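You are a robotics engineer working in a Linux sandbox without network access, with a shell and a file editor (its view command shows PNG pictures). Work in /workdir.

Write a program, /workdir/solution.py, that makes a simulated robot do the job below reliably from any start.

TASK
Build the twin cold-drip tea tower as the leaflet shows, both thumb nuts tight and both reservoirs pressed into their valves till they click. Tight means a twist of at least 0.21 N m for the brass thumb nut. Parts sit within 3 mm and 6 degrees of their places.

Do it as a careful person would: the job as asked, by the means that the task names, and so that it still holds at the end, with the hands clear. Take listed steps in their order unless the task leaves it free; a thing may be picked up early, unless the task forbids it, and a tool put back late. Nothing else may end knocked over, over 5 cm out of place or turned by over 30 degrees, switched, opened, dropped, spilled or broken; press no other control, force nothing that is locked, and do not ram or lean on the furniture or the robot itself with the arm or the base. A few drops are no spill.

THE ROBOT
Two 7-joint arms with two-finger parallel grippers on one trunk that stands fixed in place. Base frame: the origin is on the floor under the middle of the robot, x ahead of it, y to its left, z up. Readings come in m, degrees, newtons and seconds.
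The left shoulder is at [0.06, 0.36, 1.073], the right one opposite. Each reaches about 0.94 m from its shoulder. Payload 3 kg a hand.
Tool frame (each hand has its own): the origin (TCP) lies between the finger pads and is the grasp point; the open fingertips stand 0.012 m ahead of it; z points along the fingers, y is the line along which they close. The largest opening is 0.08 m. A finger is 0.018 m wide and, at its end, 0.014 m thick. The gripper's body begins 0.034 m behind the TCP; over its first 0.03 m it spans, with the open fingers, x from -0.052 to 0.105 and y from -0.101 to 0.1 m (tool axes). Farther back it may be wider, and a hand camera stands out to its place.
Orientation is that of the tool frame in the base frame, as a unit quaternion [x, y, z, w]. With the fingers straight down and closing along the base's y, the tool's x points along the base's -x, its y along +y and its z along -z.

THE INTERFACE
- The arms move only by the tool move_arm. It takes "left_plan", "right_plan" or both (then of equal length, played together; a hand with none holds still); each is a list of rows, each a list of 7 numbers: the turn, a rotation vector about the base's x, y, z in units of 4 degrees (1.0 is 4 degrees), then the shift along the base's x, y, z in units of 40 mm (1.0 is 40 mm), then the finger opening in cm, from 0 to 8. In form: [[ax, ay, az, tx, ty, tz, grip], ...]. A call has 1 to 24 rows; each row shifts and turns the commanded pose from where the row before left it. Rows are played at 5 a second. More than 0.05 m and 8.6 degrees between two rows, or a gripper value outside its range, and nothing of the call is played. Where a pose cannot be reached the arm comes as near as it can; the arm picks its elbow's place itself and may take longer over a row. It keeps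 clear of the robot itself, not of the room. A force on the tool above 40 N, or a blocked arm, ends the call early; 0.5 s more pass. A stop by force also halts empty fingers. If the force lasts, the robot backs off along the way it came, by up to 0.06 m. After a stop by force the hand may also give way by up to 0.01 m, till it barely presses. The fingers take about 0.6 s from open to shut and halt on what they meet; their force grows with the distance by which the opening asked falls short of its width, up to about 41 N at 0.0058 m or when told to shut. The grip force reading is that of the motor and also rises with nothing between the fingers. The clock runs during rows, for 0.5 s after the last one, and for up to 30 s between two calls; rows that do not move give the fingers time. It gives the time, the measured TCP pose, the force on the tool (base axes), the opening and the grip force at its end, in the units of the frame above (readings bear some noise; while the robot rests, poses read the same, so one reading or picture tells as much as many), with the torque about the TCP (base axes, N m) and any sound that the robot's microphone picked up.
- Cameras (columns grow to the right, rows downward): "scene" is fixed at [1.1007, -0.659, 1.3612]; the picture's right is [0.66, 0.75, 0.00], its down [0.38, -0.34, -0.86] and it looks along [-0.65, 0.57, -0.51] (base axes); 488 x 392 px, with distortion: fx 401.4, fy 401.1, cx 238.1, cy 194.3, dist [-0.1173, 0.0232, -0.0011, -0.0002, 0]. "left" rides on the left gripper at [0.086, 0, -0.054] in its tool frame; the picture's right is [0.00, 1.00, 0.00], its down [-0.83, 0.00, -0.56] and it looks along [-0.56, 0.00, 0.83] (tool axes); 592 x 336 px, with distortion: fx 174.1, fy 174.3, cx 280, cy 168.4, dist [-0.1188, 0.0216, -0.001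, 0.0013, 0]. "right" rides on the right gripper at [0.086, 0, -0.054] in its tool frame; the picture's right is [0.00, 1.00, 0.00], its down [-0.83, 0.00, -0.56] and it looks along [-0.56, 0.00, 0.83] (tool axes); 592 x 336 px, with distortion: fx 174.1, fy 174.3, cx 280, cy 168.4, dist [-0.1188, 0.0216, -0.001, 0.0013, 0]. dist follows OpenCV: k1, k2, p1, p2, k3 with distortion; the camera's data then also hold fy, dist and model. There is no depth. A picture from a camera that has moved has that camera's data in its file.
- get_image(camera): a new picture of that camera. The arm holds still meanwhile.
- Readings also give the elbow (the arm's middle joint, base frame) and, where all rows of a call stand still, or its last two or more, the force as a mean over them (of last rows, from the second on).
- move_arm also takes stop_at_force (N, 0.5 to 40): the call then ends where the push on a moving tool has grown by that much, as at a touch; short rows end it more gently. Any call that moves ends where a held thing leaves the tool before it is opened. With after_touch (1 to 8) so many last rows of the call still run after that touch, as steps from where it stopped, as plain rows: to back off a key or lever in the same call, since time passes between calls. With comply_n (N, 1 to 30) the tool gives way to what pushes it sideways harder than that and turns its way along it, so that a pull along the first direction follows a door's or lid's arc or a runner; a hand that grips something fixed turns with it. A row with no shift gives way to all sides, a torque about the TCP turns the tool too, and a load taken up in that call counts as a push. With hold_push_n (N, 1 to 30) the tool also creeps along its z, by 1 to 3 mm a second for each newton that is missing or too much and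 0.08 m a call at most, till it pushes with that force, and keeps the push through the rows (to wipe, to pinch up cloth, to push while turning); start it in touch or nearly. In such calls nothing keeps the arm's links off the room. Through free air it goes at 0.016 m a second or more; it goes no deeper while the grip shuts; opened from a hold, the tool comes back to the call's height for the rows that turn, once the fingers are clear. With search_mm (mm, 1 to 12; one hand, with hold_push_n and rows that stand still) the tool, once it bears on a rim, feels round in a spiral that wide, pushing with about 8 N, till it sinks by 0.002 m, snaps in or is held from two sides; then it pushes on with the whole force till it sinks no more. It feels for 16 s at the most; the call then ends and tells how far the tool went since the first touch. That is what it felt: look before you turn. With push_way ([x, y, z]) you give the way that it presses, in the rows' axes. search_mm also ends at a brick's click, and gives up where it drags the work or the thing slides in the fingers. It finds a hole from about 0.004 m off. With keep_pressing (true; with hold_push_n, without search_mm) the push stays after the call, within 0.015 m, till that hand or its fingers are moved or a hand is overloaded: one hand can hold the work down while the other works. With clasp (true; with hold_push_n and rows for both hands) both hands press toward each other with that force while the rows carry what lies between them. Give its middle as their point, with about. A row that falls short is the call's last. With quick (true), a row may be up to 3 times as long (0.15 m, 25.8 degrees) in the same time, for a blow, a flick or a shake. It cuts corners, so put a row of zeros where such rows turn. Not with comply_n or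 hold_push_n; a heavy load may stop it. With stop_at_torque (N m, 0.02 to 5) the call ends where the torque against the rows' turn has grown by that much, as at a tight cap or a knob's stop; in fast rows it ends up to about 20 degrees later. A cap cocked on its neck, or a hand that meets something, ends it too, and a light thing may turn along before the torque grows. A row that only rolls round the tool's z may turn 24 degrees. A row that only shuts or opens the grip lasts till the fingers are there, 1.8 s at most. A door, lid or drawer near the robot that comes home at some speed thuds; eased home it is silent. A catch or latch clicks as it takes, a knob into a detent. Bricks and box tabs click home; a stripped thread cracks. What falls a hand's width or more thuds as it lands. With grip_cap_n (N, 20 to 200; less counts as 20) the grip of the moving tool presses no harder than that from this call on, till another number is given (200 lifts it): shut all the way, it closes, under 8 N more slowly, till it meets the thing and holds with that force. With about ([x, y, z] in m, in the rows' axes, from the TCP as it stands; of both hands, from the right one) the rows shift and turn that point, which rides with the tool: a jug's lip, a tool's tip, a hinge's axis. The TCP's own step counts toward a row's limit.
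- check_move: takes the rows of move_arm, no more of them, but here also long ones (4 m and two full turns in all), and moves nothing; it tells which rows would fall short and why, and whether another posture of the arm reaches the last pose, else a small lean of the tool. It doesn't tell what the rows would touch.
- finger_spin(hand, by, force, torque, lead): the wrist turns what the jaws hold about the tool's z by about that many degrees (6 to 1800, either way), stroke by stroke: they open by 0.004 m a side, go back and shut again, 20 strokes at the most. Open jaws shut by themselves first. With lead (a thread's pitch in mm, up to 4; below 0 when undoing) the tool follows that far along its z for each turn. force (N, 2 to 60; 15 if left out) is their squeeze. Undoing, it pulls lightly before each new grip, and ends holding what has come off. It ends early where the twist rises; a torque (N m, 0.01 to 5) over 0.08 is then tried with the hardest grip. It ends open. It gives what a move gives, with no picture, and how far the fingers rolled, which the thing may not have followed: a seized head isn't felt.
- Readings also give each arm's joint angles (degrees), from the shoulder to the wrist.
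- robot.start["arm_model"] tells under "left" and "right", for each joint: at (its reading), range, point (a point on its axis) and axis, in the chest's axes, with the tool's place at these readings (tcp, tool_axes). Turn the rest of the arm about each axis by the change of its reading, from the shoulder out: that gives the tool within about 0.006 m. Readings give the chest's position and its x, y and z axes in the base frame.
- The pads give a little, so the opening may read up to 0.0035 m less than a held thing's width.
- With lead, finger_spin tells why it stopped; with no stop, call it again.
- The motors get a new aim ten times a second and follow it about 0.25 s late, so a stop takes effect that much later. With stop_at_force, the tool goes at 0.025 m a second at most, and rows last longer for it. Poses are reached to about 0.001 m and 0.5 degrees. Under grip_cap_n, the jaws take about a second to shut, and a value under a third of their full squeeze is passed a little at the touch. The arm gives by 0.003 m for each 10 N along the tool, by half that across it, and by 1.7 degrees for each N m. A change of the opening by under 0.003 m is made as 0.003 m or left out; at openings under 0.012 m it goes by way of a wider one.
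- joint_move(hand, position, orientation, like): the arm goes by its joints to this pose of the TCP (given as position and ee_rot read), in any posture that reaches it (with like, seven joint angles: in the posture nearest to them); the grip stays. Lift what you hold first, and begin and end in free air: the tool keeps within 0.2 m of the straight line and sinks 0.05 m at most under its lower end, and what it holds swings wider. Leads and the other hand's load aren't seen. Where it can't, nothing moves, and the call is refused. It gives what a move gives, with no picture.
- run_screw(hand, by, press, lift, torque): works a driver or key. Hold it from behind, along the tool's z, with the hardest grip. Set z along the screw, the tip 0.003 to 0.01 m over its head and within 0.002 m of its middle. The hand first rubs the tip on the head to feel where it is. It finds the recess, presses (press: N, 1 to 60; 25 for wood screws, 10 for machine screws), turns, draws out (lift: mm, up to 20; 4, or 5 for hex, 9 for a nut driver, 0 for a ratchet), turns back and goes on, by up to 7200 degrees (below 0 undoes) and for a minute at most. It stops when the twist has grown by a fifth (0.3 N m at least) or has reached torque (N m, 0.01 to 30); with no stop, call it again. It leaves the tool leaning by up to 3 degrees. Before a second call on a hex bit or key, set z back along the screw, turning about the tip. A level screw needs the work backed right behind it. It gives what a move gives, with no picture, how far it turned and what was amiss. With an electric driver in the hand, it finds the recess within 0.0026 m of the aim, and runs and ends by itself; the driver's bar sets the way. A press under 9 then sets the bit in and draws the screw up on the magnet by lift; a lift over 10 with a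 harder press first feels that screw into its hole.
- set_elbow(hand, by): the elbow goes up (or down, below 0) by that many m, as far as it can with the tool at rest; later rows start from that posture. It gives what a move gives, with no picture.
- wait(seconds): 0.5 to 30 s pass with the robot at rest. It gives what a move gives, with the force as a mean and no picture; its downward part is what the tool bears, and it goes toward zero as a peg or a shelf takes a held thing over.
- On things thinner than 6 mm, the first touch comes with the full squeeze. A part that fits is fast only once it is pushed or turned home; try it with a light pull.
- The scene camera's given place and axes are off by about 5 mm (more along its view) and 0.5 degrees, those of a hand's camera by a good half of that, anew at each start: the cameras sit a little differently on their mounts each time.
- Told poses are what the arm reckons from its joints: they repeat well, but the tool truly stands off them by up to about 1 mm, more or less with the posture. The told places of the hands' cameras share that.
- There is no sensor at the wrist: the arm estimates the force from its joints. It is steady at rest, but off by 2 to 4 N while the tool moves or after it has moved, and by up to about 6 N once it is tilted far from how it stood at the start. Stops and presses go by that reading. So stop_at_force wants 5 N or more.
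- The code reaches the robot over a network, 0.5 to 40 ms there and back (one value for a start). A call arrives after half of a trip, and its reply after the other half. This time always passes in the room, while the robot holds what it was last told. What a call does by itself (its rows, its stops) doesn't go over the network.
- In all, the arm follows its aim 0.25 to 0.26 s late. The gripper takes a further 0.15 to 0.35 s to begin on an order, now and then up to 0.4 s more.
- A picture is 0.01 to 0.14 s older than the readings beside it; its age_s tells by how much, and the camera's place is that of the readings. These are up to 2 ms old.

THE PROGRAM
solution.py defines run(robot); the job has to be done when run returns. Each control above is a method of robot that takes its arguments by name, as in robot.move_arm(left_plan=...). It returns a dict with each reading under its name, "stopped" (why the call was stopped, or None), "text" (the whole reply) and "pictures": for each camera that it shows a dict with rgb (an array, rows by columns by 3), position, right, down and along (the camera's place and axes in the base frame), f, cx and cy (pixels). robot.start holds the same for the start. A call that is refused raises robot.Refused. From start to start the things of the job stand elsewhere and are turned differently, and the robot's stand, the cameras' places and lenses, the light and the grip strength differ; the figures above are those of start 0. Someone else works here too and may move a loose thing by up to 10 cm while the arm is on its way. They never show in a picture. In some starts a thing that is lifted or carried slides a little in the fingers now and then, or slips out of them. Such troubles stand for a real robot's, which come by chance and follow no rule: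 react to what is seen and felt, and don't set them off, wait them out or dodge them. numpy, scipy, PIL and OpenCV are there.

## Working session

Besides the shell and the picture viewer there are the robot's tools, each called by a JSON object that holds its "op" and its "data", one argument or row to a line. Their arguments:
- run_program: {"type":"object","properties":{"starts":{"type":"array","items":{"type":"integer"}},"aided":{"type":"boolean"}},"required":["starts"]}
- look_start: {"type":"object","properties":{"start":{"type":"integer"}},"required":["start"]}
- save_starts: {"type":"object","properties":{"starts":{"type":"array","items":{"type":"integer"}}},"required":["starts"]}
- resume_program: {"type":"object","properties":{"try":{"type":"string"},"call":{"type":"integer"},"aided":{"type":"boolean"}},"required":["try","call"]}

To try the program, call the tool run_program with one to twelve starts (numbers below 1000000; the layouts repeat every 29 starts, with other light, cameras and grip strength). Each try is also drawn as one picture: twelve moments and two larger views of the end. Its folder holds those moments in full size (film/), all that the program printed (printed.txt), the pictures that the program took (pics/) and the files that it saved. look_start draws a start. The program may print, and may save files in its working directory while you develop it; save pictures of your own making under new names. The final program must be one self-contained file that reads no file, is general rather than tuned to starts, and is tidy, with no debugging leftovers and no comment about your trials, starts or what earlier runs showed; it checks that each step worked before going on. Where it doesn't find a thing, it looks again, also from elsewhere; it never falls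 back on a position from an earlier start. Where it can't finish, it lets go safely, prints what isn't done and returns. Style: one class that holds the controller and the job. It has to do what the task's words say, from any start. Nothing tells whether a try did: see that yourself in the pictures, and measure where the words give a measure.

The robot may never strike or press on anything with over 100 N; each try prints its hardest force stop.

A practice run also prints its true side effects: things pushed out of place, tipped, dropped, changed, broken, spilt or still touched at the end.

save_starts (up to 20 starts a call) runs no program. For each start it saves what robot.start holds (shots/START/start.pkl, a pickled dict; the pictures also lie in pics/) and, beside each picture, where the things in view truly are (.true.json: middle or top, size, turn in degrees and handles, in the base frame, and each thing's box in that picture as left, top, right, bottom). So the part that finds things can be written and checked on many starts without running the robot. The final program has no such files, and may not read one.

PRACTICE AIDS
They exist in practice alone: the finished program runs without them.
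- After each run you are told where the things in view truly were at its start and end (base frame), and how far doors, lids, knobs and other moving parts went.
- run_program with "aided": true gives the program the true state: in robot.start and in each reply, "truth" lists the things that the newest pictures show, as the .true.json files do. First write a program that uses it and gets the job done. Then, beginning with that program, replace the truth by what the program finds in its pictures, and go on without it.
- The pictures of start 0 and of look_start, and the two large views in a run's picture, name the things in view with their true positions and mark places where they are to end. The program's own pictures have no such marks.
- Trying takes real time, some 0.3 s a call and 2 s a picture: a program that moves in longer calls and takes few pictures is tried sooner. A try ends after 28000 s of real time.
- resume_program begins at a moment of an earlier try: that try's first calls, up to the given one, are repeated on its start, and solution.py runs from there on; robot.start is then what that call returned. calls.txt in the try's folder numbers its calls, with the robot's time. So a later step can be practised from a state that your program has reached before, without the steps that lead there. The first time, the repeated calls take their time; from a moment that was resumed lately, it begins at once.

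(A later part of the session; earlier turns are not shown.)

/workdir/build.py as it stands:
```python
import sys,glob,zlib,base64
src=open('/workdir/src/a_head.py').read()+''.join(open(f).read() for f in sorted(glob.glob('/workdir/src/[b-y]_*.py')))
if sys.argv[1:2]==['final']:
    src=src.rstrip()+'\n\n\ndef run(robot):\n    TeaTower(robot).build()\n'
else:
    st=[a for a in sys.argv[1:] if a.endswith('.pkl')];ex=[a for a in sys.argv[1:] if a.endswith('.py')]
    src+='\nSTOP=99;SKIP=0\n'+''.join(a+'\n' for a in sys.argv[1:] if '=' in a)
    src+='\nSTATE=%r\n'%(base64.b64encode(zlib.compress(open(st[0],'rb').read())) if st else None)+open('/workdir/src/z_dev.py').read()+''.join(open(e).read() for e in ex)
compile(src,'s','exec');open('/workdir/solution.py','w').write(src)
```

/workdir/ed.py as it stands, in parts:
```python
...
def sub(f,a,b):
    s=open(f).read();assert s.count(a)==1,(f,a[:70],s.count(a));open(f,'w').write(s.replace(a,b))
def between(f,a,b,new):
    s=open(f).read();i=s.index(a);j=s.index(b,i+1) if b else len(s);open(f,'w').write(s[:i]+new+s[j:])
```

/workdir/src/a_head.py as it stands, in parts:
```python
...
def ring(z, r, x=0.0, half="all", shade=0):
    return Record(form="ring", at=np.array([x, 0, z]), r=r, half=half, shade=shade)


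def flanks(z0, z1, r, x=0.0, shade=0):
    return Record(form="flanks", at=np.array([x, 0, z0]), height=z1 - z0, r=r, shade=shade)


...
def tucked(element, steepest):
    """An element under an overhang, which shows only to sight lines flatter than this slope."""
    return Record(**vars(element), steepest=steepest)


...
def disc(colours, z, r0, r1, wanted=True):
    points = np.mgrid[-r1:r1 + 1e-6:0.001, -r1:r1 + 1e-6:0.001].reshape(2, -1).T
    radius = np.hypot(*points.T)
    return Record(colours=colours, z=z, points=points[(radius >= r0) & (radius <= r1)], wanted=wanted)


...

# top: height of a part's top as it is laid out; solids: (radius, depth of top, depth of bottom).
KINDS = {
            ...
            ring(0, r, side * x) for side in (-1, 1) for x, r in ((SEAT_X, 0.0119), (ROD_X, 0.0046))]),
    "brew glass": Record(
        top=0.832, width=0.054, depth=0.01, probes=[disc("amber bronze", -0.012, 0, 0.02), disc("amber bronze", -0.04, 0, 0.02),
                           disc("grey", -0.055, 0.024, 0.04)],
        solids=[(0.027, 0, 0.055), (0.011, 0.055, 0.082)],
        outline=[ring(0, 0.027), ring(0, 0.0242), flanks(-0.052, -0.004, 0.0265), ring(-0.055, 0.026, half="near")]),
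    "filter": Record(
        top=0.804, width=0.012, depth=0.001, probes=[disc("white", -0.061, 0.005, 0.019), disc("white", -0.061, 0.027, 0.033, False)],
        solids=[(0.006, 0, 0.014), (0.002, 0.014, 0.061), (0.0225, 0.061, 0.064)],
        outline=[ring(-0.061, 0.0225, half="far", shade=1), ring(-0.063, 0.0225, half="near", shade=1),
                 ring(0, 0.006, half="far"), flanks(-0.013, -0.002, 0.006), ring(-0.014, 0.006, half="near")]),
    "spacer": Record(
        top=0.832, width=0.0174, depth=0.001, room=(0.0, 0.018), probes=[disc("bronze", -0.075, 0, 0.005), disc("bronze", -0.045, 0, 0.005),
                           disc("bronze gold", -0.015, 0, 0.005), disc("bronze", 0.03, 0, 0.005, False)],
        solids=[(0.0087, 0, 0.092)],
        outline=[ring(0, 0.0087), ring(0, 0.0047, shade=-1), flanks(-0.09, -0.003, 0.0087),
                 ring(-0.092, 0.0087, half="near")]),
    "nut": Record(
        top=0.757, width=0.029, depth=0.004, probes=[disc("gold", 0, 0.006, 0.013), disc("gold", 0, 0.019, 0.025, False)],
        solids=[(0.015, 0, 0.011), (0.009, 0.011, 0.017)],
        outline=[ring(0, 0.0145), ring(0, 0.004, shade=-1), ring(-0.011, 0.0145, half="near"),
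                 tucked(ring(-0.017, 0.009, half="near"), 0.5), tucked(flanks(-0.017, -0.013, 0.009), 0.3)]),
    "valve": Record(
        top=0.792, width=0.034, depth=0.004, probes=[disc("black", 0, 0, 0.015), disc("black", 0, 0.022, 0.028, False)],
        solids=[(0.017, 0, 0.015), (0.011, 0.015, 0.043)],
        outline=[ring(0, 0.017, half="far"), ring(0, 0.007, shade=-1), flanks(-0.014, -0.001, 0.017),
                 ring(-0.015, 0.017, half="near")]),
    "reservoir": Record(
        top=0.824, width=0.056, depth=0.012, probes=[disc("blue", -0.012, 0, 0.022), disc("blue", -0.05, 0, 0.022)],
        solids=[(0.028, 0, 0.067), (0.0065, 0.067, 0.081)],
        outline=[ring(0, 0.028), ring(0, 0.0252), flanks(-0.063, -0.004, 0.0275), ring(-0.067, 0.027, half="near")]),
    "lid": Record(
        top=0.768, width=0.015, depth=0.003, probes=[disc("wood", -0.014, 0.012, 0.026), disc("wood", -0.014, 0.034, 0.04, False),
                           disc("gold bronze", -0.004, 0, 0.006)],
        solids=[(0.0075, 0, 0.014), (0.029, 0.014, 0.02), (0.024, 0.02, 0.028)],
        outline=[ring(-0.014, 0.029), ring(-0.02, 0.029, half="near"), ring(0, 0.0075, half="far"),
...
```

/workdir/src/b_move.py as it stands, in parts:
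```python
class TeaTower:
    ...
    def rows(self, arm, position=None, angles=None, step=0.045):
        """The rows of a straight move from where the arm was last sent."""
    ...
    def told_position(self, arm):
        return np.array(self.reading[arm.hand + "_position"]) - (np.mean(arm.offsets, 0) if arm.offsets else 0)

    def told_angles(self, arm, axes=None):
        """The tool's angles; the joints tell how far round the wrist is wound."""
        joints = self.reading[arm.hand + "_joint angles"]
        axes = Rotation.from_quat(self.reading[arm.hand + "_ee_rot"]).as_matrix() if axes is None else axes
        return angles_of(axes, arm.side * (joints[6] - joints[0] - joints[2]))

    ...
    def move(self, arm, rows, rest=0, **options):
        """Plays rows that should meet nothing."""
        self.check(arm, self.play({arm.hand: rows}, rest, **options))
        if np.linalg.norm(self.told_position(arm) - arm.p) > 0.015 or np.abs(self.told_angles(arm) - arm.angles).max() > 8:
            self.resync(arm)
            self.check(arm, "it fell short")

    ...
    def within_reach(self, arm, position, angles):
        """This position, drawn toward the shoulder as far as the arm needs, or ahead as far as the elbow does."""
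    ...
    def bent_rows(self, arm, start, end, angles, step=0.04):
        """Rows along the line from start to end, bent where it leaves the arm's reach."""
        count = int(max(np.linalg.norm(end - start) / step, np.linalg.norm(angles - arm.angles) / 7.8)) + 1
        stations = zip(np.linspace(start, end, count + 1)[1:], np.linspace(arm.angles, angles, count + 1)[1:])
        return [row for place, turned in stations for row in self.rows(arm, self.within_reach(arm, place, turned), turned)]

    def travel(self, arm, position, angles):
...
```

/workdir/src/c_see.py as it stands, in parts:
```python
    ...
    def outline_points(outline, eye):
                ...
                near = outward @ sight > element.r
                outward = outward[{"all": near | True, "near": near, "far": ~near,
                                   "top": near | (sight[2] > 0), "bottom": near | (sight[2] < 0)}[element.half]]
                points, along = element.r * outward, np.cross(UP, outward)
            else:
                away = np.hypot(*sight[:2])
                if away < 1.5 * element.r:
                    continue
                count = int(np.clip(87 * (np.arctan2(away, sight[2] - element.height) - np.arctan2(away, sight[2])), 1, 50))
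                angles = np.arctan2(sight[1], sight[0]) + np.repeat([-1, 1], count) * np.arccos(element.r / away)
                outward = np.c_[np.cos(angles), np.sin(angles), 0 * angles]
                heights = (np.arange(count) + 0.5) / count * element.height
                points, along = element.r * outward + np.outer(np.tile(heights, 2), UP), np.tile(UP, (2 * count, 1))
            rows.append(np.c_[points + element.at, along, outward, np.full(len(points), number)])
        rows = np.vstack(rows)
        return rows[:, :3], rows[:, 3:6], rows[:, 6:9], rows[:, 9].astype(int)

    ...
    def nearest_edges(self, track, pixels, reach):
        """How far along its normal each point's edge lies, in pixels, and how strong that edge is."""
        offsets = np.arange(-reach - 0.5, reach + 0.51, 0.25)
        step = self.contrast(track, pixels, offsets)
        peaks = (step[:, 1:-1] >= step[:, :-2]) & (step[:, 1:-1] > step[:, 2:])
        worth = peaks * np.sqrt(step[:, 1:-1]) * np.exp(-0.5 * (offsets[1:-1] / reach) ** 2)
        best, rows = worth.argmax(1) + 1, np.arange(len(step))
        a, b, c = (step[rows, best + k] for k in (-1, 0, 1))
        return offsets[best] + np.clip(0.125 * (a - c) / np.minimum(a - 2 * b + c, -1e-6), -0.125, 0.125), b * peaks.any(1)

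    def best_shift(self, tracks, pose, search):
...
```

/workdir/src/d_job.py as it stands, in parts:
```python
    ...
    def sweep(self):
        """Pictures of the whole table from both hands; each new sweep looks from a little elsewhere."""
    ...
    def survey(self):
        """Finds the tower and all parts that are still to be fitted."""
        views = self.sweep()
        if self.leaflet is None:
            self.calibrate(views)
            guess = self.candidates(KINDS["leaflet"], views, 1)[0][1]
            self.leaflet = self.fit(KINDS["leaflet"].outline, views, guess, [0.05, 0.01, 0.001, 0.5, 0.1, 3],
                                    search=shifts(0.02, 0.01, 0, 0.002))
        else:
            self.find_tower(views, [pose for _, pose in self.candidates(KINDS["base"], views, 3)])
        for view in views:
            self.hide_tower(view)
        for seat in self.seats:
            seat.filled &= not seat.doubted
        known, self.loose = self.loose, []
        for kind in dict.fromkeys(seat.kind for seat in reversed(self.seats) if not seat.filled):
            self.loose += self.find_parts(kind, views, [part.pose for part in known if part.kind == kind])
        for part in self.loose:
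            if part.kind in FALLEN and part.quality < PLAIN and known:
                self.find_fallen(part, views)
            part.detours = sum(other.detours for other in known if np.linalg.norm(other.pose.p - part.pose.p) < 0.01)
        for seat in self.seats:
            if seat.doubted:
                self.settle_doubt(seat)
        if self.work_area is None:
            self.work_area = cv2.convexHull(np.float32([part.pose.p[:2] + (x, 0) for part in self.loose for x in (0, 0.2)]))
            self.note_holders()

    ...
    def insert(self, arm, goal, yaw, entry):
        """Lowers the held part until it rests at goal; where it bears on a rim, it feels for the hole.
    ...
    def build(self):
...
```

```bash
cd /workdir && sed -n 301,600p src/d_job.py; cat src/z_dev.py; cat ex_topple.py
```

```text
                self.feel(arm, self.rows(arm, *self.holding_pose(arm, goal, yaw, shelf.p[2] - goal.p[2])), 12)
                return
        raise Setback("the shelf does not pass onto the rods")

    def insert(self, arm, goal, yaw, entry):
        """Lowers the held part until it rests at goal; where it bears on a rim, it feels for the hole.

        entry is the rim's height above goal. Returns goal as the feeling has corrected it.
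        """
        kind, margin = arm.held.kind, 0.0035
        for _ in range(5):
            home = self.holding_pose(arm, goal, yaw)[0][2]
            touched = self.lower(arm, max(arm.p[2] - 0.024, home - 0.012), 0.001)
            if not touched and arm.p[2] > home + 0.016:
                touched = self.lower(arm, home + 0.006, 0.004, 8)
            touched = touched or self.lower(arm, home - 0.012, 0.001)
            self.check_hold(arm)
            if not touched:
                raise Setback(f"the {kind} found nothing to rest on")
            if arm.p[2] < home + margin:
                return goal
            before, margin = carried(self.look(arm), arm.held.grip), np.clip(0.4 * entry, margin, 0.01)
            self.play({arm.hand: []}, 2, hold_push_n=7, search_mm=3, push_way=[0, 0, -1])
            view = self.look(arm)
            self.check_grip(arm, view)
            after = carried(view, arm.held.grip)
            if after.p[2] < before.p[2] - 0.0025 and not fallen(goal):
                foot = after.p - after.R[:, 2] * KINDS[kind].solids[-1][2]
                goal = placed([*foot[:2], goal.p[2]], heading(goal))
            position, angles = self.holding_pose(arm, goal, yaw)
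            self.go(arm, [*position[:2], arm.p[2] + 0.001], angles)
        raise Setback(f"the {kind} does not go in")

    def release(self, arm, kind):
        arm.held = None
        self.set_fingers(arm, KINDS[kind].width + 0.01)
        self.go(arm, arm.p + 0.03 * UP, step=0.01)

    def set_down(self, arm, spot, yaw):
        """Sets the held part down on the table or into a holder."""
        part, solids = arm.held.part, KINDS[arm.held.kind].solids
        neck = solids[-1][2] - solids[0][2] if part.kind in IN_HOLDERS and not fallen(spot) else 0.0
        self.travel(arm, *self.holding_pose(arm, spot, yaw, neck + 0.025))
        self.check_grip(arm, self.look(arm))
        self.go(arm, *self.holding_pose(arm, spot, yaw, neck + 0.006), step=0.01, rest=2)
        part.pose = self.insert(arm, spot, yaw, neck)
        self.loose.append(part)
        self.release(arm, part.kind)

    # ------------------------------------------------------------------ fitting parts

    def find_tower(self, views, guesses=()):
        """Finds the tower near its last place, or else near one of the guesses."""
        outline = list(KINDS["base"].outline)
        for seat in self.seats:
            if seat.filled:
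                top = KINDS[seat.kind].outline[:4 if seat.kind == "shelf" else 1]
                outline += moved(top, seat.x, seat.top - BASE_TOP)
        last, fits = self.tower, []
        for self.tower in (last, *guesses):
            fits.append(self.fit(outline, views, self.tower, [0.01, 0.01, 0.0007, 0.05, 0.05, 2],
                                 self.tower_solids(), shifts(0.008, 0.008, 0, 0.001)))
        self.tower, pose = last, max(fits, key=lambda fit: fit.quality)
        if pose.quality < 0.35:
            raise Setback("the tower is not where it was")
        self.tower = placed([*pose.p[:2], BASE_TOP], heading(pose))

    def aim(self, seat, views):
        """Where the part will come to rest, measured on the very part or rod that is to guide it."""
        goal, under = self.seat_pose(seat), None
        if seat.guide == "base":
            return goal
        if seat.guide in ("rod", "rods"):
            places = (0.0,) if seat.guide == "rod" else (-ROD_X, ROD_X)
            outline = [element for x in places
                       for element in (flanks(-0.06, -0.002, 0.0039, x), ring(0, 0.003, x, "far"))]
            guess = placed([*goal.p[:2], ROD_TOP], heading(goal))
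        else:
            under = [other for other in self.seats
                     if other.filled and other.kind == seat.guide and other.x in (0, seat.x)][-1]
            outline, guess = KINDS[under.kind].outline, self.seat_pose(under)
        lengthy = seat.guide in ("rods", "shelf")
        pose = self.fit(outline, views, guess, [0.002, 0.002, 0.001, 0.1, 0.1, 0.5 if lengthy else 0.01],
                        self.tower_solids([under]))
        offset = (goal.p - guess.p) @ guess.R
        return placed([*(pose.p + pose.R @ (offset * (1, 1, 0)))[:2], seat.top + seat.short], heading(pose))

    def view_seat(self, arm, seat, angles):
        """Pictures of the seat from places where the held part does not hide it."""
        goal, views = self.seat_pose(seat), []
        height, eye = self.travel_height(arm, angles), attitude(angles) @ CAMERA_PLACE
        drop = height + eye[2] - seat.top + KINDS[seat.kind].solids[-1][2]
        back = 0.02 + drop * np.tan(np.radians(max(0, -angles[1])))
        spots = {"rod": [(0, 0.05), (0, -0.05)],
                 "rods": [(-ROD_X, 0.08), (ROD_X, 0.08), (ROD_X, -0.08), (-ROD_X, -0.08)]}.get(seat.guide, [(0, 0)])
        for along, aside in spots:
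            place = goal.p + placed(UP, angles[0]).R @ [along - back - abs(aside) / 3, aside, 0] - eye
            self.travel(arm, self.within_reach(arm, [*place[:2], height], angles), angles)
            views.append(self.look(arm))
            if arm.held:
                self.check_grip(arm, views[-1])
        return views

    def fit_in(self, arm, seat, yaw):
        """Carries the held part to its seat, lowers it home, lets go and looks how it sits."""
        views = self.view_seat(arm, seat, self.holding_pose(arm, self.seat_pose(seat), yaw)[1])
        self.find_tower(views)
        goal, above = self.aim(seat, views), seat.entry - seat.short
        self.travel(arm, *self.holding_pose(arm, goal, yaw, above + 0.025))
        for lift in (0.006, 0.003):
            views.append(self.look(arm))
            self.check_grip(arm, views[-1])
            goal = self.aim(seat, views)
            self.go(arm, *self.holding_pose(arm, goal, yaw, above + lift), step=0.01, rest=3)
        if seat.kind == "shelf":
            for ledge in (ROD_TOP, ROD_STEP):
                self.thread(arm, goal, yaw, ledge)
        self.heard = []
        goal = self.insert(arm, goal, yaw, above)
        seat.filled, seat.askew, seat.doubted = True, None, False
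        if seat.kind == "reservoir":
            self.press(arm, seat)
        self.release(arm, seat.kind)
        self.go(arm, arm.p + 0.03 * UP, rest=3)
        self.inspect(arm, seat, goal)

    def inspect(self, arm, seat, goal):
        """Looks at the part just fitted, and notes it where it stands beside its seat or is not to be seen."""
        outline, views = KINDS[seat.kind].outline, [self.look(arm)]
        spread = [0.001, 0.001, 0.001, 0.1, 0.1, 1 if seat.kind == "shelf" else 0.1]
        seated = self.fit(outline, views, goal, spread, self.tower_solids([seat]))
        if seated.quality > 0.45 and abs(seated.p[2] - goal.p[2]) < 0.003:
            return
        views += self.view_seat(arm, seat, arm.angles)
        self.find_tower(views)
        goal, solids = self.seat_pose(seat), self.tower_solids([seat])
        goal.p[2] += seat.short
        seated = self.fit(outline, views, goal, spread, solids)
        pose = self.fit(outline, views, goal, [0.01] * 3 + spread[3:], solids, shifts(0.01, 0.01, 0.01, 0.002))
        if pose.quality > max(0.55, 1.6 * seated.quality) and np.linalg.norm(pose.p - goal.p) > 0.004:
            seat.askew = placed(pose.p, heading(pose))
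        elif seated.quality < 0.2:
            seat.doubted = True
            raise Setback(f"the {seat.kind} is not to be seen in its seat")

    def plan_regrip(self, seat, pose, grasps=None):
        """A plan to grip the part that was put into this seat and has this pose, and what else is on the tower."""
        seat.filled, part = False, Record(kind=seat.kind, pose=pose, detours=0, weighed=-1)
        plan = self.plan([part], [self.seat_pose(seat)], grasps=grasps and self.grasps(part, False)[:grasps])
        solids, seat.filled = self.tower_solids(), True
        if plan.gap < 0:
            raise Setback(f"the {seat.kind} on the tower cannot be reached")
        return plan, solids

    def refit(self, seat):
        """Lifts a part that stands beside its seat and fits it again."""
        plan, solids = self.plan_regrip(seat, seat.askew)
        self.grip(plan, solids)
        seat.filled, seat.doubted = False, True
        self.lift(plan.arm, seat.entry + 0.01)
        self.fit_in(plan.arm, seat, plan.put_yaw)

    def press(self, arm, seat):
        """Presses a reservoir into its valve until the click is heard."""
        for force in (30, 36):
            if not seat.fast:
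                self.lower(arm, arm.p[2] - 0.02, 0.001, force)
                seat.fast = any("snap" in sound or "click" in sound for sound in self.heard)

    def nudge(self, arm):
        """Turns the hand a little the way that tightens, and returns the twist then felt."""
        self.go(arm, angles=arm.angles - (0.8, 0, 0), rest=1)
        return self.reading[arm.hand + "_moment"][2]

    def twist_borne(self, arm, yaw):
        """Grips the nut by the flats that the open fingers face, twists it on, and returns the twist that it bears.

        The wrist first unwinds by half turns to near this yaw.
        """
        flats = yaw + (arm.angles[0] - yaw + 90) % 180 - 90
        self.set_fingers(arm, KINDS["nut"].width + 0.02)
        self.go(arm, angles=(flats + 6, 0, 0))
        idle, twists, most = np.mean([self.nudge(arm) for _ in range(5)]), [], 0.0
        self.set_fingers(arm, 0)
        while len(twists) < 12 and most < TWIST:
            twists.append(self.nudge(arm) - idle)
            most = max(most, sum(twists[-2:]) / 2)
        self.set_fingers(arm, KINDS["nut"].width + 0.01)
        return most

    def tighten(self, arm, seat):
        """Runs the nut between the fingers down its thread until it is tight."""
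        yaw = arm.angles[0]
        for _ in range(5):
            height = arm.p[2]
            self.note(self.robot.finger_spin(hand=arm.hand, by=1800, force=25, torque=TWIST, lead=PITCH))
            stopped, arm.opening = self.reading["stopped"], self.reading[arm.hand + "_grip_width"]
            self.resync(arm)
            self.look(arm)
            seat.short = max(0.0, seat.short - height + arm.p[2])
            if stopped and "twist" not in stopped:
                raise Setback(f"turning the nut ended early ({stopped})")
            if stopped or height - arm.p[2] < 0.001:
                seat.fast = self.twist_borne(arm, yaw) > LEAST_TWIST
            if seat.fast or arm.p[2] < seat.top - 0.004:
                return

    def fasten(self, seat):
        """Grips a nut from straight above and tightens it, or grips a reservoir again and presses it home."""
        pose = self.seat_pose(seat)
        pose.p[2] += seat.short
        plan, solids = self.plan_regrip(seat, pose, 1)
        self.approach(plan, solids)
        if seat.kind == "nut":
            self.tighten(plan.arm, seat)
        else:
            self.set_fingers(plan.arm, 0)
            self.press(plan.arm, seat)
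        self.release(plan.arm, seat.kind)

    # ------------------------------------------------------------------ the job

    def next_move(self):
        """Does the next thing that the leaflet asks for. Returns False when nothing is left to do."""
        for seat in self.seats:
            if seat.filled and (seat.askew or not seat.fast) and seat.tries < 3:
                seat.tries += 1
                (self.refit if seat.askew else self.fasten)(seat)
                return True
        seats = self.open_seats()
        if not seats:
            return False
        plan = self.next_plan(seats)
        self.take(plan)
        if plan.spot:
            plan.part.detours += 1
            self.set_down(plan.arm, plan.spot, plan.put_yaw)
        else:
            self.fit_in(plan.arm, seats[plan.goal], plan.put_yaw)
        return True

    def free_hands(self):
        """Puts a held part back where it came from, or at least down on something, and lifts both hands clear."""
        for arm in self.arms.values():
            if arm.held:
                try:
                    self.lower(arm, arm.p[2] + 0.03, 0.005, 15)
                    self.check_hold(arm)
                    self.set_down(arm, arm.held.part.pose, arm.held.yaw)
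                except Setback as setback:
                    print(f"While putting it back: {setback}.")
            if arm.held:
                self.lower(arm, TABLE + 0.014, 0.003)
                self.release(arm, arm.held.kind)
            self.rise(arm, self.travel_height(arm, arm.angles))

    def build(self):
        setbacks, surveyed, working = [], False, True
        while working:
            try:
                if not surveyed:
                    self.free_hands()
                    self.survey()
                    surveyed = True
                working = self.next_move()
            except (Setback, self.robot.Refused) as setback:
                print(f"Setback: {setback}.")
                setbacks.append(sum(seat.filled for seat in self.seats))
                surveyed, working = False, setbacks.count(setbacks[-1]) < MAX_SETBACKS
                for arm in self.arms.values():
                    self.resync(arm)
        try:
            self.free_hands()
            for arm in self.arms.values():
                self.park(arm)
        except (Setback, self.robot.Refused) as setback:
            print(f"The arms are not parked: {setback}.")
        undone = [f"a {seat.kind} is not {'home' if seat.filled else 'fitted'}"
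                  for seat in self.seats if seat.askew or not (seat.filled and seat.fast)]
        print(f"Not done: {'; '.join(undone)}." if undone else "The tower is built.")


import pickle, time, base64, zlib, traceback, sys
np.set_printoptions(precision=2,suppress=True,linewidth=200)
NAMES={'beaker':'glass beaker','shelf':'tower shelf','brew glass':'amber brew glass','filter':'white filter','spacer':'brass spacer','nut':'brass thumb nut','valve':'black drip valve','reservoir':'blue reservoir','lid':'wooden lid'}
class Proxy:
    def __init__(s,r,n): s.r=r;s.n=n;s.start=r.start;s.Refused=r.Refused;s.calls=[];s.pic=None;s.truth=None;s.hard=None
    def __getattr__(s,name):
        f=getattr(s.r,name)
        def g(**k):
            res=f(**k);s.n+=1
            if name=='get_image': s.pic=res['pictures'][k['camera']];s.truth=res.get('truth')
            else:
                s.calls.append((s.n,name,k,{a:b for a,b in res.items() if a not in('pictures','text','truth')}))
                extra=[l for l in res['text'].split('\n') if not l.startswith(('t:','left','right','chest','truth','stops so far')) and not(l.startswith('hardest press') and l==getattr(s,'hard',None))]
                s.hard=([l for l in extra if l.startswith('hardest press')]+[s.hard])[0]
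                if extra and not(len(extra)==1 and res['stopped'] and 'as much as was asked' in res['stopped']): print('   #%d %s:'%(s.n,name),' | '.join(extra)[:400])
            return res
        return g
def ang(R): return Rotation.from_matrix(R).as_rotvec(degrees=True)
def middle(kind,pose): return pose.p-pose.R[:,2]*KINDS[kind].solids[-1][2]/2
class Dev(TeaTower):
    def __init__(s,robot,state=None):
        st=pickle.loads(zlib.decompress(base64.b64decode(state))) if state else None
        s.log=[];s.views={};s.t0=time.time();s.said={}
        robot=Proxy(robot,st['n'] if st else 0)
        super().__init__(robot)if not st else None
        if st:
            s.robot=robot;s.reading={**st['reading'],**robot.start};s.__dict__.update(st['vars'])
    def snap(s,tag):
        v={k:x for k,x in vars(s).items() if k not in('robot','reading','log','views','t0','survey')}
        pickle.dump(dict(n=s.robot.n,vars=v,reading={k:x for k,x in s.reading.items() if k not in('pictures','truth')},tag=tag),open('state_%03d.pkl'%s.robot.n,'wb'))
    def make_view(s,hand,picture,gap):
        v=super().make_view(hand,picture,gap);v.id=s.robot.n
        s.views[v.id]=(hand,{k:x for k,x in picture.items() if k!='rgb'},gap,s.robot.truth)
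        return v
    def look(s,arm):
        p,a=arm.p.copy(),np.array(arm.angles,float);v=super().look(arm)
        s.log.append(dict(what='look',id=v.id,by=sys._getframe(1).f_code.co_name,sent=(p,a),got=(v.p,arm.angles),held=arm.held and pickle.loads(pickle.dumps(arm.held)),elbow=s.reading[arm.hand+'_elbow'],joints=s.reading[arm.hand+'_joint angles'],
            loose=pickle.loads(pickle.dumps(s.loose)),seats=pickle.loads(pickle.dumps(s.seats)),tower=s.tower,mount=pickle.loads(pickle.dumps(arm.mount))))
        for t in s.robot.truth or []:
            kind=[k for k in NAMES if NAMES[k]==t['name']]
            if not kind or s.work_area is None: continue
            kind=kind[0];known=[middle(kind,p.pose) for p in s.loose if p.kind==kind]+[middle(kind,s.seat_pose(x)) for x in s.seats if x.kind==kind and x.filled]+[middle(kind,carried(v,arm.held.grip)) for _ in [0] if arm.held and arm.held.kind==kind]
            d=min([np.linalg.norm(k-t['centre']) for k in known],default=1)
            key=(kind,*np.round(np.array(t['centre'])*200))
            if (d>0.011 or t['tilt']>4) and key not in s.said and not(kind=='nut' and t['centre'][2]>0.97):
                s.said[key]=1;print('  !TRUTH #%d'%v.id,kind,t['centre'],'tilt',t['tilt'],'off %.0f'%(d*1e3))
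        return v
    def check_grip(s,arm,view):
        g=arm.held.grip;super().check_grip(arm,view);h=arm.held;w=carried(view,h.grip);m=middle(h.kind,w)
        T=[t for t in s.robot.truth or [] if t['name']==NAMES[h.kind]]
        t=min(T,key=lambda t:np.linalg.norm(m-t['centre'])) if T else None
        ch=np.linalg.norm(g.p-h.grip.p)>5e-4 or np.linalg.norm(ang(g.R@h.grip.R.T))>1
        print('   %s #%d'%('!SLID' if ch else 'grip',view.id),(h.grip.p*1e3).round(1),'tilt %.1f'%np.degrees(np.arccos(min(1,w.R[2,2]))),'w%.1f'%(1e3*s.reading[arm.hand+'_grip_width']),*(('true-belief',((t['centre']-m)@view.R*1e3).round(1),'tilt',t['tilt']) if t else ()))
    def fit(s,outline,views,guess,spread,solids=(),search=None,calibrate=None):
        mounts={h:Record(p=a.mount.p.copy(),R=a.mount.R.copy()) for h,a in s.arms.items()}
        r=super().fit(outline,views,guess,spread,solids,search,calibrate)
        by=sys._getframe(1).f_code.co_name
        by=by.replace('measure_grip','grip')
        if by=='locate': by=sys._getframe(2).f_code.co_name+'.locate'
        if not by.startswith(('<list','find_parts.','follow_shelf')) and views:
            s.log.append(dict(what='fit',by=by,outline=outline,views=[(v.id,v.p,v.R,v.load) for v in views],guess=Record(p=guess.p,R=guess.R),spread=spread,solids=solids,search=search,calibrate=calibrate,result=r,mounts=mounts))
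            print('     %-12s #%d'%(by,views[-1].id),'p',(r.p*1000).round(1),'d',((r.p-guess.p)*1000).round(1),ang(r.R@guess.R.T).round(2),'q%.2f n%d'%(r.quality,r.support))
        return r
    def lower(s,arm,height,step,force=6,**k):
        z=arm.p[2];r=super().lower(arm,height,step,force,**k)
        print('   lower #%d %.1f->%.1f at %.1f %s'%(s.robot.n,z*1e3,height*1e3,s.told_position(arm)[2]*1e3,'TOUCH' if r else ''),'F',s.reading[arm.hand+'_wrist_force'],'M',s.reading[arm.hand+'_moment'],*(['w%.1f'%(1e3*s.reading[arm.hand+'_grip_width'])]))
        return r
    def set_fingers(s,arm,o,*a,**k):
        w=super().set_fingers(arm,o,*a,**k);print('   fingers %.1f -> %.1f gf %s'%(o*1e3,w*1e3,s.reading[arm.hand+'_grasp_force']));return w
    def survey(s,*a):
        super().survey(*a)
        print('SURVEY #%d tower'%s.robot.n,(s.tower.p*1000).round(1),round(heading(s.tower),2),' '.join('%s%s(%.0f,%.0f|%.2f)'%(p.kind[:4],'~'*int(fallen(p.pose)),*p.pose.p[:2]*1000,p.quality) for p in s.loose))
        for h,a in s.arms.items(): print(' mount',h,(a.mount.p-CAMERA_PLACE)*1000,ang(a.mount.R@CAMERA_AXES.T))
    def next_move(s):
        s.snap(('step',))
        if sum(x.filled for x in s.seats)>=STOP: return False
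        return super().next_move()
    def approach(s,P,*a):
        g=P.grasp;print('TAKE #%d t%.0f real%.0f'%(s.robot.n,s.reading['t'],time.time()-s.t0),P.part.kind,P.arm.hand,(P.part.pose.p*1000).round(),'tilt',g.tilt,'along %.0f aside %.0f'%(g.along*1e3,g.aside*1e3),'roll',g.roll,'yaws %.0f %.0f'%(P.take_yaw,P.put_yaw),'gap %.1f'%(P.gap*1000),'spot %s'%(P.spot.p*1e3).round() if P.spot else '')
        return super().approach(P,*a)
    def insert(s,arm,goal,yaw,e):
        print('   home %.1f'%(1e3*s.holding_pose(arm,goal,yaw)[0][2]));g=super().insert(arm,goal,yaw,e)
        if g is not goal: print('   !goal moved',(g.p-goal.p)*1e3)
        return g
    def feel(s,arm,rows,force):
        r=super().feel(arm,rows,force)
        if sys._getframe(1).f_code.co_name=='thread': print('   thread #%d rows %d z %.1f %s'%(s.robot.n,len(rows),s.told_position(arm)[2]*1e3,'TOUCH' if r else ''),'F',s.reading[arm.hand+'_wrist_force'],'M',s.reading[arm.hand+'_moment'])
        return r
    def inspect(s,arm,seat,goal):
        super().inspect(arm,seat,goal)
        if seat.askew: print('   !ASKEW',seat.askew.p*1e3)
    def untwist(s,arm):
        j=s.reading[arm.hand+'_joint angles'];n=s.robot.n;super().untwist(arm)
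        if s.robot.n>n: print('   untwist #%d'%s.robot.n,arm.hand,j,'->',s.reading[arm.hand+'_joint angles'],s.reading[arm.hand+'_elbow'])
    def fit_in(s,arm,seat,yaw):
        s.snap(('fit_in',arm.hand,[i for i,x in enumerate(s.seats) if x is seat][0],yaw));print(' FIT #%d'%s.robot.n,seat.kind,seat.x);return super().fit_in(arm,seat,yaw)
    def free_hands(s):
        s.snap(('setback',));return super().free_hands()
    def twist_borne(s,arm,yaw):
        n=len(s.robot.calls);r=super().twist_borne(arm,yaw);print('  TWIST %.2f'%r,[c[3][arm.hand+'_moment'][2] for c in s.robot.calls[n:]],[round(1e3*c[3][arm.hand+'_grip_width'],1) for c in s.robot.calls[n+7:]]);return r
    def descend(s,arm,p,a):
        n=s.robot.n;t=s.reading['t'];super().descend(arm,p,a)
        if s.robot.n>n+1: print('   guarded descent #%d %.1fs'%(s.robot.n,s.reading['t']-t))
    def tighten(s,arm,seat):
        if SKIP: seat.fast=True;return
        super().tighten(arm,seat);print('  NUT short %.1f z %.1f'%(seat.short*1e3,arm.p[2]*1e3),seat.fast)
def run(robot):
    d=Dev(robot,STATE)
    try:
        tag=pickle.loads(zlib.decompress(base64.b64decode(STATE)))['tag'] if STATE else ('setback',)
        if 'experiment' in globals(): experiment(d,tag)
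        else:
            if tag[0]=='fit_in': d.fit_in(d.arms[tag[1]],d.seats[tag[2]],tag[3])
            if tag[0]!='setback':
                sv=d.survey
                def once(): d.survey=sv
                d.survey=once
            d.build()
    except Exception: traceback.print_exc(file=sys.stdout)
    print('END #%d t%.0f real%.0f'%(d.robot.n,d.reading['t'],time.time()-d.t0),'filled',sum(x.filled for x in d.seats))
    pickle.dump(dict(log=d.log,views=d.views,calls=d.robot.calls),open('log.pkl','wb'))

def topple(d,kind,rng):
    parts=[p for p in d.loose if p.kind==kind and not fallen(p.pose)]
    lean=62 if kind in('beaker','filter') else 48
    r,_,length=KINDS[kind].solids[-1];beds=[]
    for place in d.clearings(parts[0])[:6]:
        for yaw in rng.uniform(0,360,4):
            b=placed(place,yaw,lean);low=min(s[8] for s in d.solids_of(kind,b))
            b.p=b.p+UP*(TABLE+0.003-low)+placed(UP,yaw).R[:,0]*length*0.3;beds.append(b)
    P=d.plan(parts,beds,grasps=d.grasps(parts[0],False))
    if P.gap<0.002: print('cannot topple',kind,P.gap);return
    P.spot=beds[P.goal];d.take(P);arm=P.arm
    d.travel(arm,*d.holding_pose(arm,P.spot,P.put_yaw,0.03));d.check_grip(arm,d.look(arm))
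    d.go(arm,*d.holding_pose(arm,P.spot,P.put_yaw),step=0.01,rest=2)
    arm.held=None;d.set_fingers(arm,0.08 if KINDS[kind].width>.03 else .05);d.go(arm,arm.p+0.04*UP,step=0.01)
    P.part.pose=placed([*P.spot.p[:2],TABLE+FALLEN[kind][1]],heading(P.spot),FALLEN[kind][0]);d.loose.append(P.part)
def experiment(d,tag):
    d.survey();seed=int(d.tower.p[0]*1e4);rng=np.random.default_rng(seed)
    first=abs(d.tower.p[0]-0.555)<0.004
    for kind in (['beaker','spacer','valve','brew glass'] if first else ['reservoir','filter','brew glass','spacer']):
        try: topple(d,kind,rng)
        except Setback as e: print('Setback',e);d.free_hands();d.survey()
    d.snap(('setback',))
    for _ in range(2): d.sweep()
    print('TRUTH',[(t['name'],t['centre'],t['tilt']) for t in d.robot.truth])
```

```bash
cd /workdir && cp -r src src_v6 && awk 'length>120 {print FILENAME": "FNR": "length}' src/[a-d]_*.py; cat ed.py; cat pr.sh; python -c "import numpy,cv2,scipy;print(numpy.__version__,cv2.__version__,scipy.__version__)"; python -m pyflakes --version; ls runs | tail -20; cat runs/025_start61/calls.txt | head -8
```

```text
src/a_head.py: 127: 128
src/a_head.py: 132: 134
src/a_head.py: 137: 140
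src/a_head.py: 143: 122
src/a_head.py: 157: 130
src/b_move.py: 103: 123
src/b_move.py: 160: 123
src/c_see.py: 136: 124
src/c_see.py: 178: 123
src/d_job.py: 86: 124
A,B,C,D,Z=('/workdir/src/'+n for n in('a_head.py','b_move.py','c_see.py','d_job.py','z_dev.py'))
def sub(f,a,b):
    s=open(f).read();assert s.count(a)==1,(f,a[:70],s.count(a));open(f,'w').write(s.replace(a,b))
def between(f,a,b,new):
    s=open(f).read();i=s.index(a);j=s.index(b,i+1) if b else len(s);open(f,'w').write(s[:i]+new+s[j:])
#!/bin/bash
# usage: pr.sh rundir [pattern]
sed -E 's/hardest press of base, trunk or arm so far: [0-9]+ N( \| )?//; s/stops so far: [0-9]+( \| )?//; s/stopped in row [0-9]+ \([a-z]+ hand\): the force on the tool changed by as much as was asked.*//; s/; the commanded pose is now the measured one//' runs/$1*/printed.txt | grep -vE '^   #[0-9]+ [a-z_]+: *$' | grep -E "${2:-.}" | cut -c1-${W:-230}
2.3.5 4.12.0 1.16.1
013_start0
014_start0
015_start0
016_start0
017_start0
018_start0
019_start0
020_start0
021_start30
021_start32
021_start36
021_start39
022_start33
022_start34
023_start37
023_start63
024_start41
024_start62
025_start45
025_start61
1 1.2 s move_arm
2 3.1 s move_arm
3 3.2 s get_image
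4 3.2 s get_image
5 5.1 s move_arm
6 5.1 s get_image
7 5.2 s get_image
8 6.9 s move_arm
python3.13: No module named pyflakes
```

```bash
cd /workdir && cat > /tmp/e1.py <<'EOF'
import sys;sys.path.insert(0,'/workdir')
from ed import *
between(A,'    "brew glass": Record(','    "valve": Record(','''    "brew glass": Record(
        top=0.832, width=0.054, depth=0.01,
        probes=[disc("amber bronze", -0.012, 0, 0.02), disc("amber bronze", -0.04, 0, 0.02),
                disc("grey", -0.055, 0.024, 0.04)],
        solids=[(0.027, 0, 0.055), (0.011, 0.055, 0.082)],
        outline=[ring(0, 0.027), ring(0, 0.0242), flanks(-0.052, -0.004, 0.0265), ring(-0.055, 0.026, half="near")]),
    "filter": Record(
        top=0.804, width=0.012, depth=0.001,
        probes=[disc("white", -0.061, 0.005, 0.019), disc("white", -0.061, 0.027, 0.033, False)],
        solids=[(0.006, 0, 0.014), (0.002, 0.014, 0.061), (0.0225, 0.061, 0.064)],
        outline=[ring(-0.061, 0.0225, half="far", shade=1), ring(-0.063, 0.0225, half="near", shade=1),
                 ring(0, 0.006, half="far"), flanks(-0.013, -0.002, 0.006), ring(-0.014, 0.006, half="near")]),
    "spacer": Record(
        top=0.832, width=0.0174, depth=0.001, room=(0.0, 0.018),
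        probes=[disc("bronze", -0.075, 0, 0.005), disc("bronze", -0.045, 0, 0.005),
                disc("bronze gold", -0.015, 0, 0.005), disc("bronze", 0.03, 0, 0.005, False)],
        solids=[(0.0087, 0, 0.092)],
        outline=[ring(0, 0.0087), ring(0, 0.0047, shade=-1), flanks(-0.09, -0.003, 0.0087),
                 ring(-0.092, 0.0087, half="near")]),
    "nut": Record(
        top=0.757, width=0.029, depth=0.004,
        probes=[disc("gold", 0, 0.006, 0.013), disc("gold", 0, 0.019, 0.025, False)],
        solids=[(0.015, 0, 0.011), (0.009, 0.011, 0.017)],
        outline=[ring(0, 0.0145), ring(0, 0.004, shade=-1), ring(-0.011, 0.0145, half="near"),
                 tucked(ring(-0.017, 0.009, half="near"), 0.5), tucked(flanks(-0.017, -0.013, 0.009), 0.3)]),
''')
sub(A,'''        top=0.792, width=0.034, depth=0.004, probes=[''','''        top=0.792, width=0.034, depth=0.004,
        probes=[''')
sub(A,'''        top=0.824, width=0.056, depth=0.012, probes=[''','''        top=0.824, width=0.056, depth=0.012,
        probes=[''')
sub(A,'''        top=0.768, width=0.015, depth=0.003, probes=[disc("wood", -0.014, 0.012, 0.026), disc("wood", -0.014, 0.034, 0.04, False),
                           disc("gold bronze", -0.004, 0, 0.006)],''','''        top=0.768, width=0.015, depth=0.003,
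        probes=[disc("wood", -0.014, 0.012, 0.026), disc("wood", -0.014, 0.034, 0.04, False),
                disc("gold bronze", -0.004, 0, 0.006)],''')
sub(A,'''# top: height of a part's top as it is laid out; solids: (radius, depth of top, depth of bottom).''',
'''# top: height of a part's top as it is laid out; width and depth: where the fingers take it;
# room: half length and radius of the place that it takes up; solids: (radius, depth of top, depth of bottom).''')
sub(B,'''        if np.linalg.norm(self.told_position(arm) - arm.p) > 0.015 or np.abs(self.told_angles(arm) - arm.angles).max() > 8:
''','''        if (np.linalg.norm(self.told_position(arm) - arm.p) > 0.015
                or np.abs(self.told_angles(arm) - arm.angles).max() > 8):
''')
sub(B,'''        return [row for place, turned in stations for row in self.rows(arm, self.within_reach(arm, place, turned), turned)]''',
'''        return [row for place, turned in stations
                for row in self.rows(arm, self.within_reach(arm, place, turned), turned)]''')
sub(C,'''                count = int(np.clip(87 * (np.arctan2(away, sight[2] - element.height) - np.arctan2(away, sight[2])), 1, 50))
''','''                subtended = np.arctan2(away, sight[2] - element.height) - np.arctan2(away, sight[2])
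                count = int(np.clip(87 * subtended, 1, 50))
''')
sub(C,'''        return offsets[best] + np.clip(0.125 * (a - c) / np.minimum(a - 2 * b + c, -1e-6), -0.125, 0.125), b * peaks.any(1)
''','''        between = np.clip(0.125 * (a - c) / np.minimum(a - 2 * b + c, -1e-6), -0.125, 0.125)
        return offsets[best] + between, b * peaks.any(1)
''')
sub(D,'''            self.work_area = cv2.convexHull(np.float32([part.pose.p[:2] + (x, 0) for part in self.loose for x in (0, 0.2)]))
''','''            corners = [part.pose.p[:2] + (x, 0) for part in self.loose for x in (0, 0.2)]
            self.work_area = cv2.convexHull(np.float32(corners))
''')
sub(D,'''        setbacks, surveyed, working = [], False, True
''','''        faults = (Setback, self.robot.Refused, ValueError, cv2.error)
        setbacks, surveyed, working = [], False, True
''')
sub(D,'''            except (Setback, self.robot.Refused) as setback:
                print(f"Setback''','''            except faults as setback:
                print(f"Setback''')
sub(D,'''        except (Setback, self.robot.Refused) as setback:
            print(f"The arms''','''        except faults as setback:
            print(f"The arms''')
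EOF
python /tmp/e1.py && awk 'length>120 {print FILENAME": "FNR": "length}' src/[a-d]_*.py
cat >> ex_topple.py <<'EOF'
    d.build()
EOF
python - <<'EOF'
import re
s=open('/workdir/ex_topple.py').read()
s=s.replace("    for _ in range(2): d.sweep()\n","    d.sweep()\n")
open('/workdir/ex_topple.py','w').write(s)
EOF
tail -8 ex_topple.py; grep -E 'TAKE|Setback|TRUTH|cannot' runs/023_start63/printed.txt | cut -c1-250 | tail -12;  grep -E 'TAKE|Setback|TRUTH|cannot' runs/023_start37/printed.txt | cut -c1-250 | tail -12
```

```text
    first=abs(d.tower.p[0]-0.555)<0.004
    for kind in (['beaker','spacer','valve','brew glass'] if first else ['reservoir','filter','brew glass','spacer']):
        try: topple(d,kind,rng)
        except Setback as e: print('Setback',e);d.free_hands();d.survey()
    d.snap(('setback',))
    d.sweep()
    print('TRUTH',[(t['name'],t['centre'],t['tilt']) for t in d.robot.truth])
    d.build()
cannot topple beaker 0.00040314584970474465
TAKE #33 t42 real76 spacer left [626.  51. 832.] tilt 0 along 0 aside 0 roll 0 yaws -29 -159 gap 20.4 spot [834. 130. 811.]
  !TRUTH #38 beaker [0.331, -0.228, 0.773] tilt 0 off 433
  !TRUTH #50 spacer [0.868, 0.143, 0.81] tilt 47 off 1
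TAKE #53 t84 real131 valve left [466.  34. 792.] tilt -8 along 0 aside 0 roll 0 yaws 5 -138 gap 6.7 spot [850. 211. 780.]
  !TRUTH #57 spacer [0.858, 0.139, 0.749] tilt 90 off 21
  !TRUTH #69 valve [0.865, 0.222, 0.796] tilt 48 off 1
TAKE #72 t116 real183 brew glass left [694.  51. 832.] tilt 16 along 0 aside 0 roll 0 yaws -26 -33 gap 4.3 spot [839.  34. 806.]
  !TRUTH #76 valve [0.868, 0.223, 0.754] tilt 67 off 3
  !TRUTH #88 brew glass [0.867, 0.015, 0.808] tilt 48 off 2
  !TRUTH #96 brew glass [0.862, 0.044, 0.767] tilt 90 off 35
TRUTH [('tower base', [0.555, -0.097, 0.865], 0), ('tower shelf', [0.659, 0.147, 0.759], 0), ('glass beaker', [0.331, -0.228, 0.773], 0), ('amber brew glass', [0.556, 0.039, 0.791], 0), ('white filter', [0.508, -0.226, 0.772], 0), ('brass spacer', [0
TAKE #33 t44 real81 reservoir left [320. -82. 822.] tilt 32 along 0 aside 0 roll 0 yaws -104 -3 gap 4.8 spot [776. 161. 809.]
TAKE #54 t88 real144 filter right [ 361. -202.  805.] tilt 0 along 0 aside 0 roll 0 yaws 28 -114 gap 27.1 spot [ 852. -178.  793.]
  !TRUTH #72 filter [0.865, -0.151, 0.809] tilt 62 off 1
TAKE #75 t121 real200 brew glass left [627.  61. 832.] tilt -16 along 0 aside 0 roll 0 yaws -28 -203 gap 4.3 spot [777.  50. 806.]
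  !TRUTH #80 filter [0.844, -0.165, 0.754] tilt 106 off 26
  !TRUTH #93 brew glass [0.806, 0.037, 0.807] tilt 48 off 2
TAKE #96 t158 real254 spacer right [ 706. -158.  831.] tilt -8 along 0 aside 0 roll 0 yaws 61 101 gap 19.6 spot [335.  27. 811.]
  !TRUTH #102 brew glass [0.798, 0.07, 0.767] tilt 90 off 40
  !TRUTH #115 spacer [0.342, -0.007, 0.809] tilt 47 off 2
  !TRUTH #124 spacer [0.341, -0.001, 0.749] tilt 90 off 17
TRUTH [('tower base', [0.525, -0.081, 0.865], 0), ('tower shelf', [0.595, 0.154, 0.759], 0), ('glass beaker', [0.291, -0.224, 0.773], 0), ('amber brew glass', [0.498, 0.038, 0.791], 0), ('white filter', [0.844, -0.165, 0.754], 106), ('brass spacer', 
```

```bash
cd /workdir && python build.py ex_topple.py
```

```text
(no output)
```

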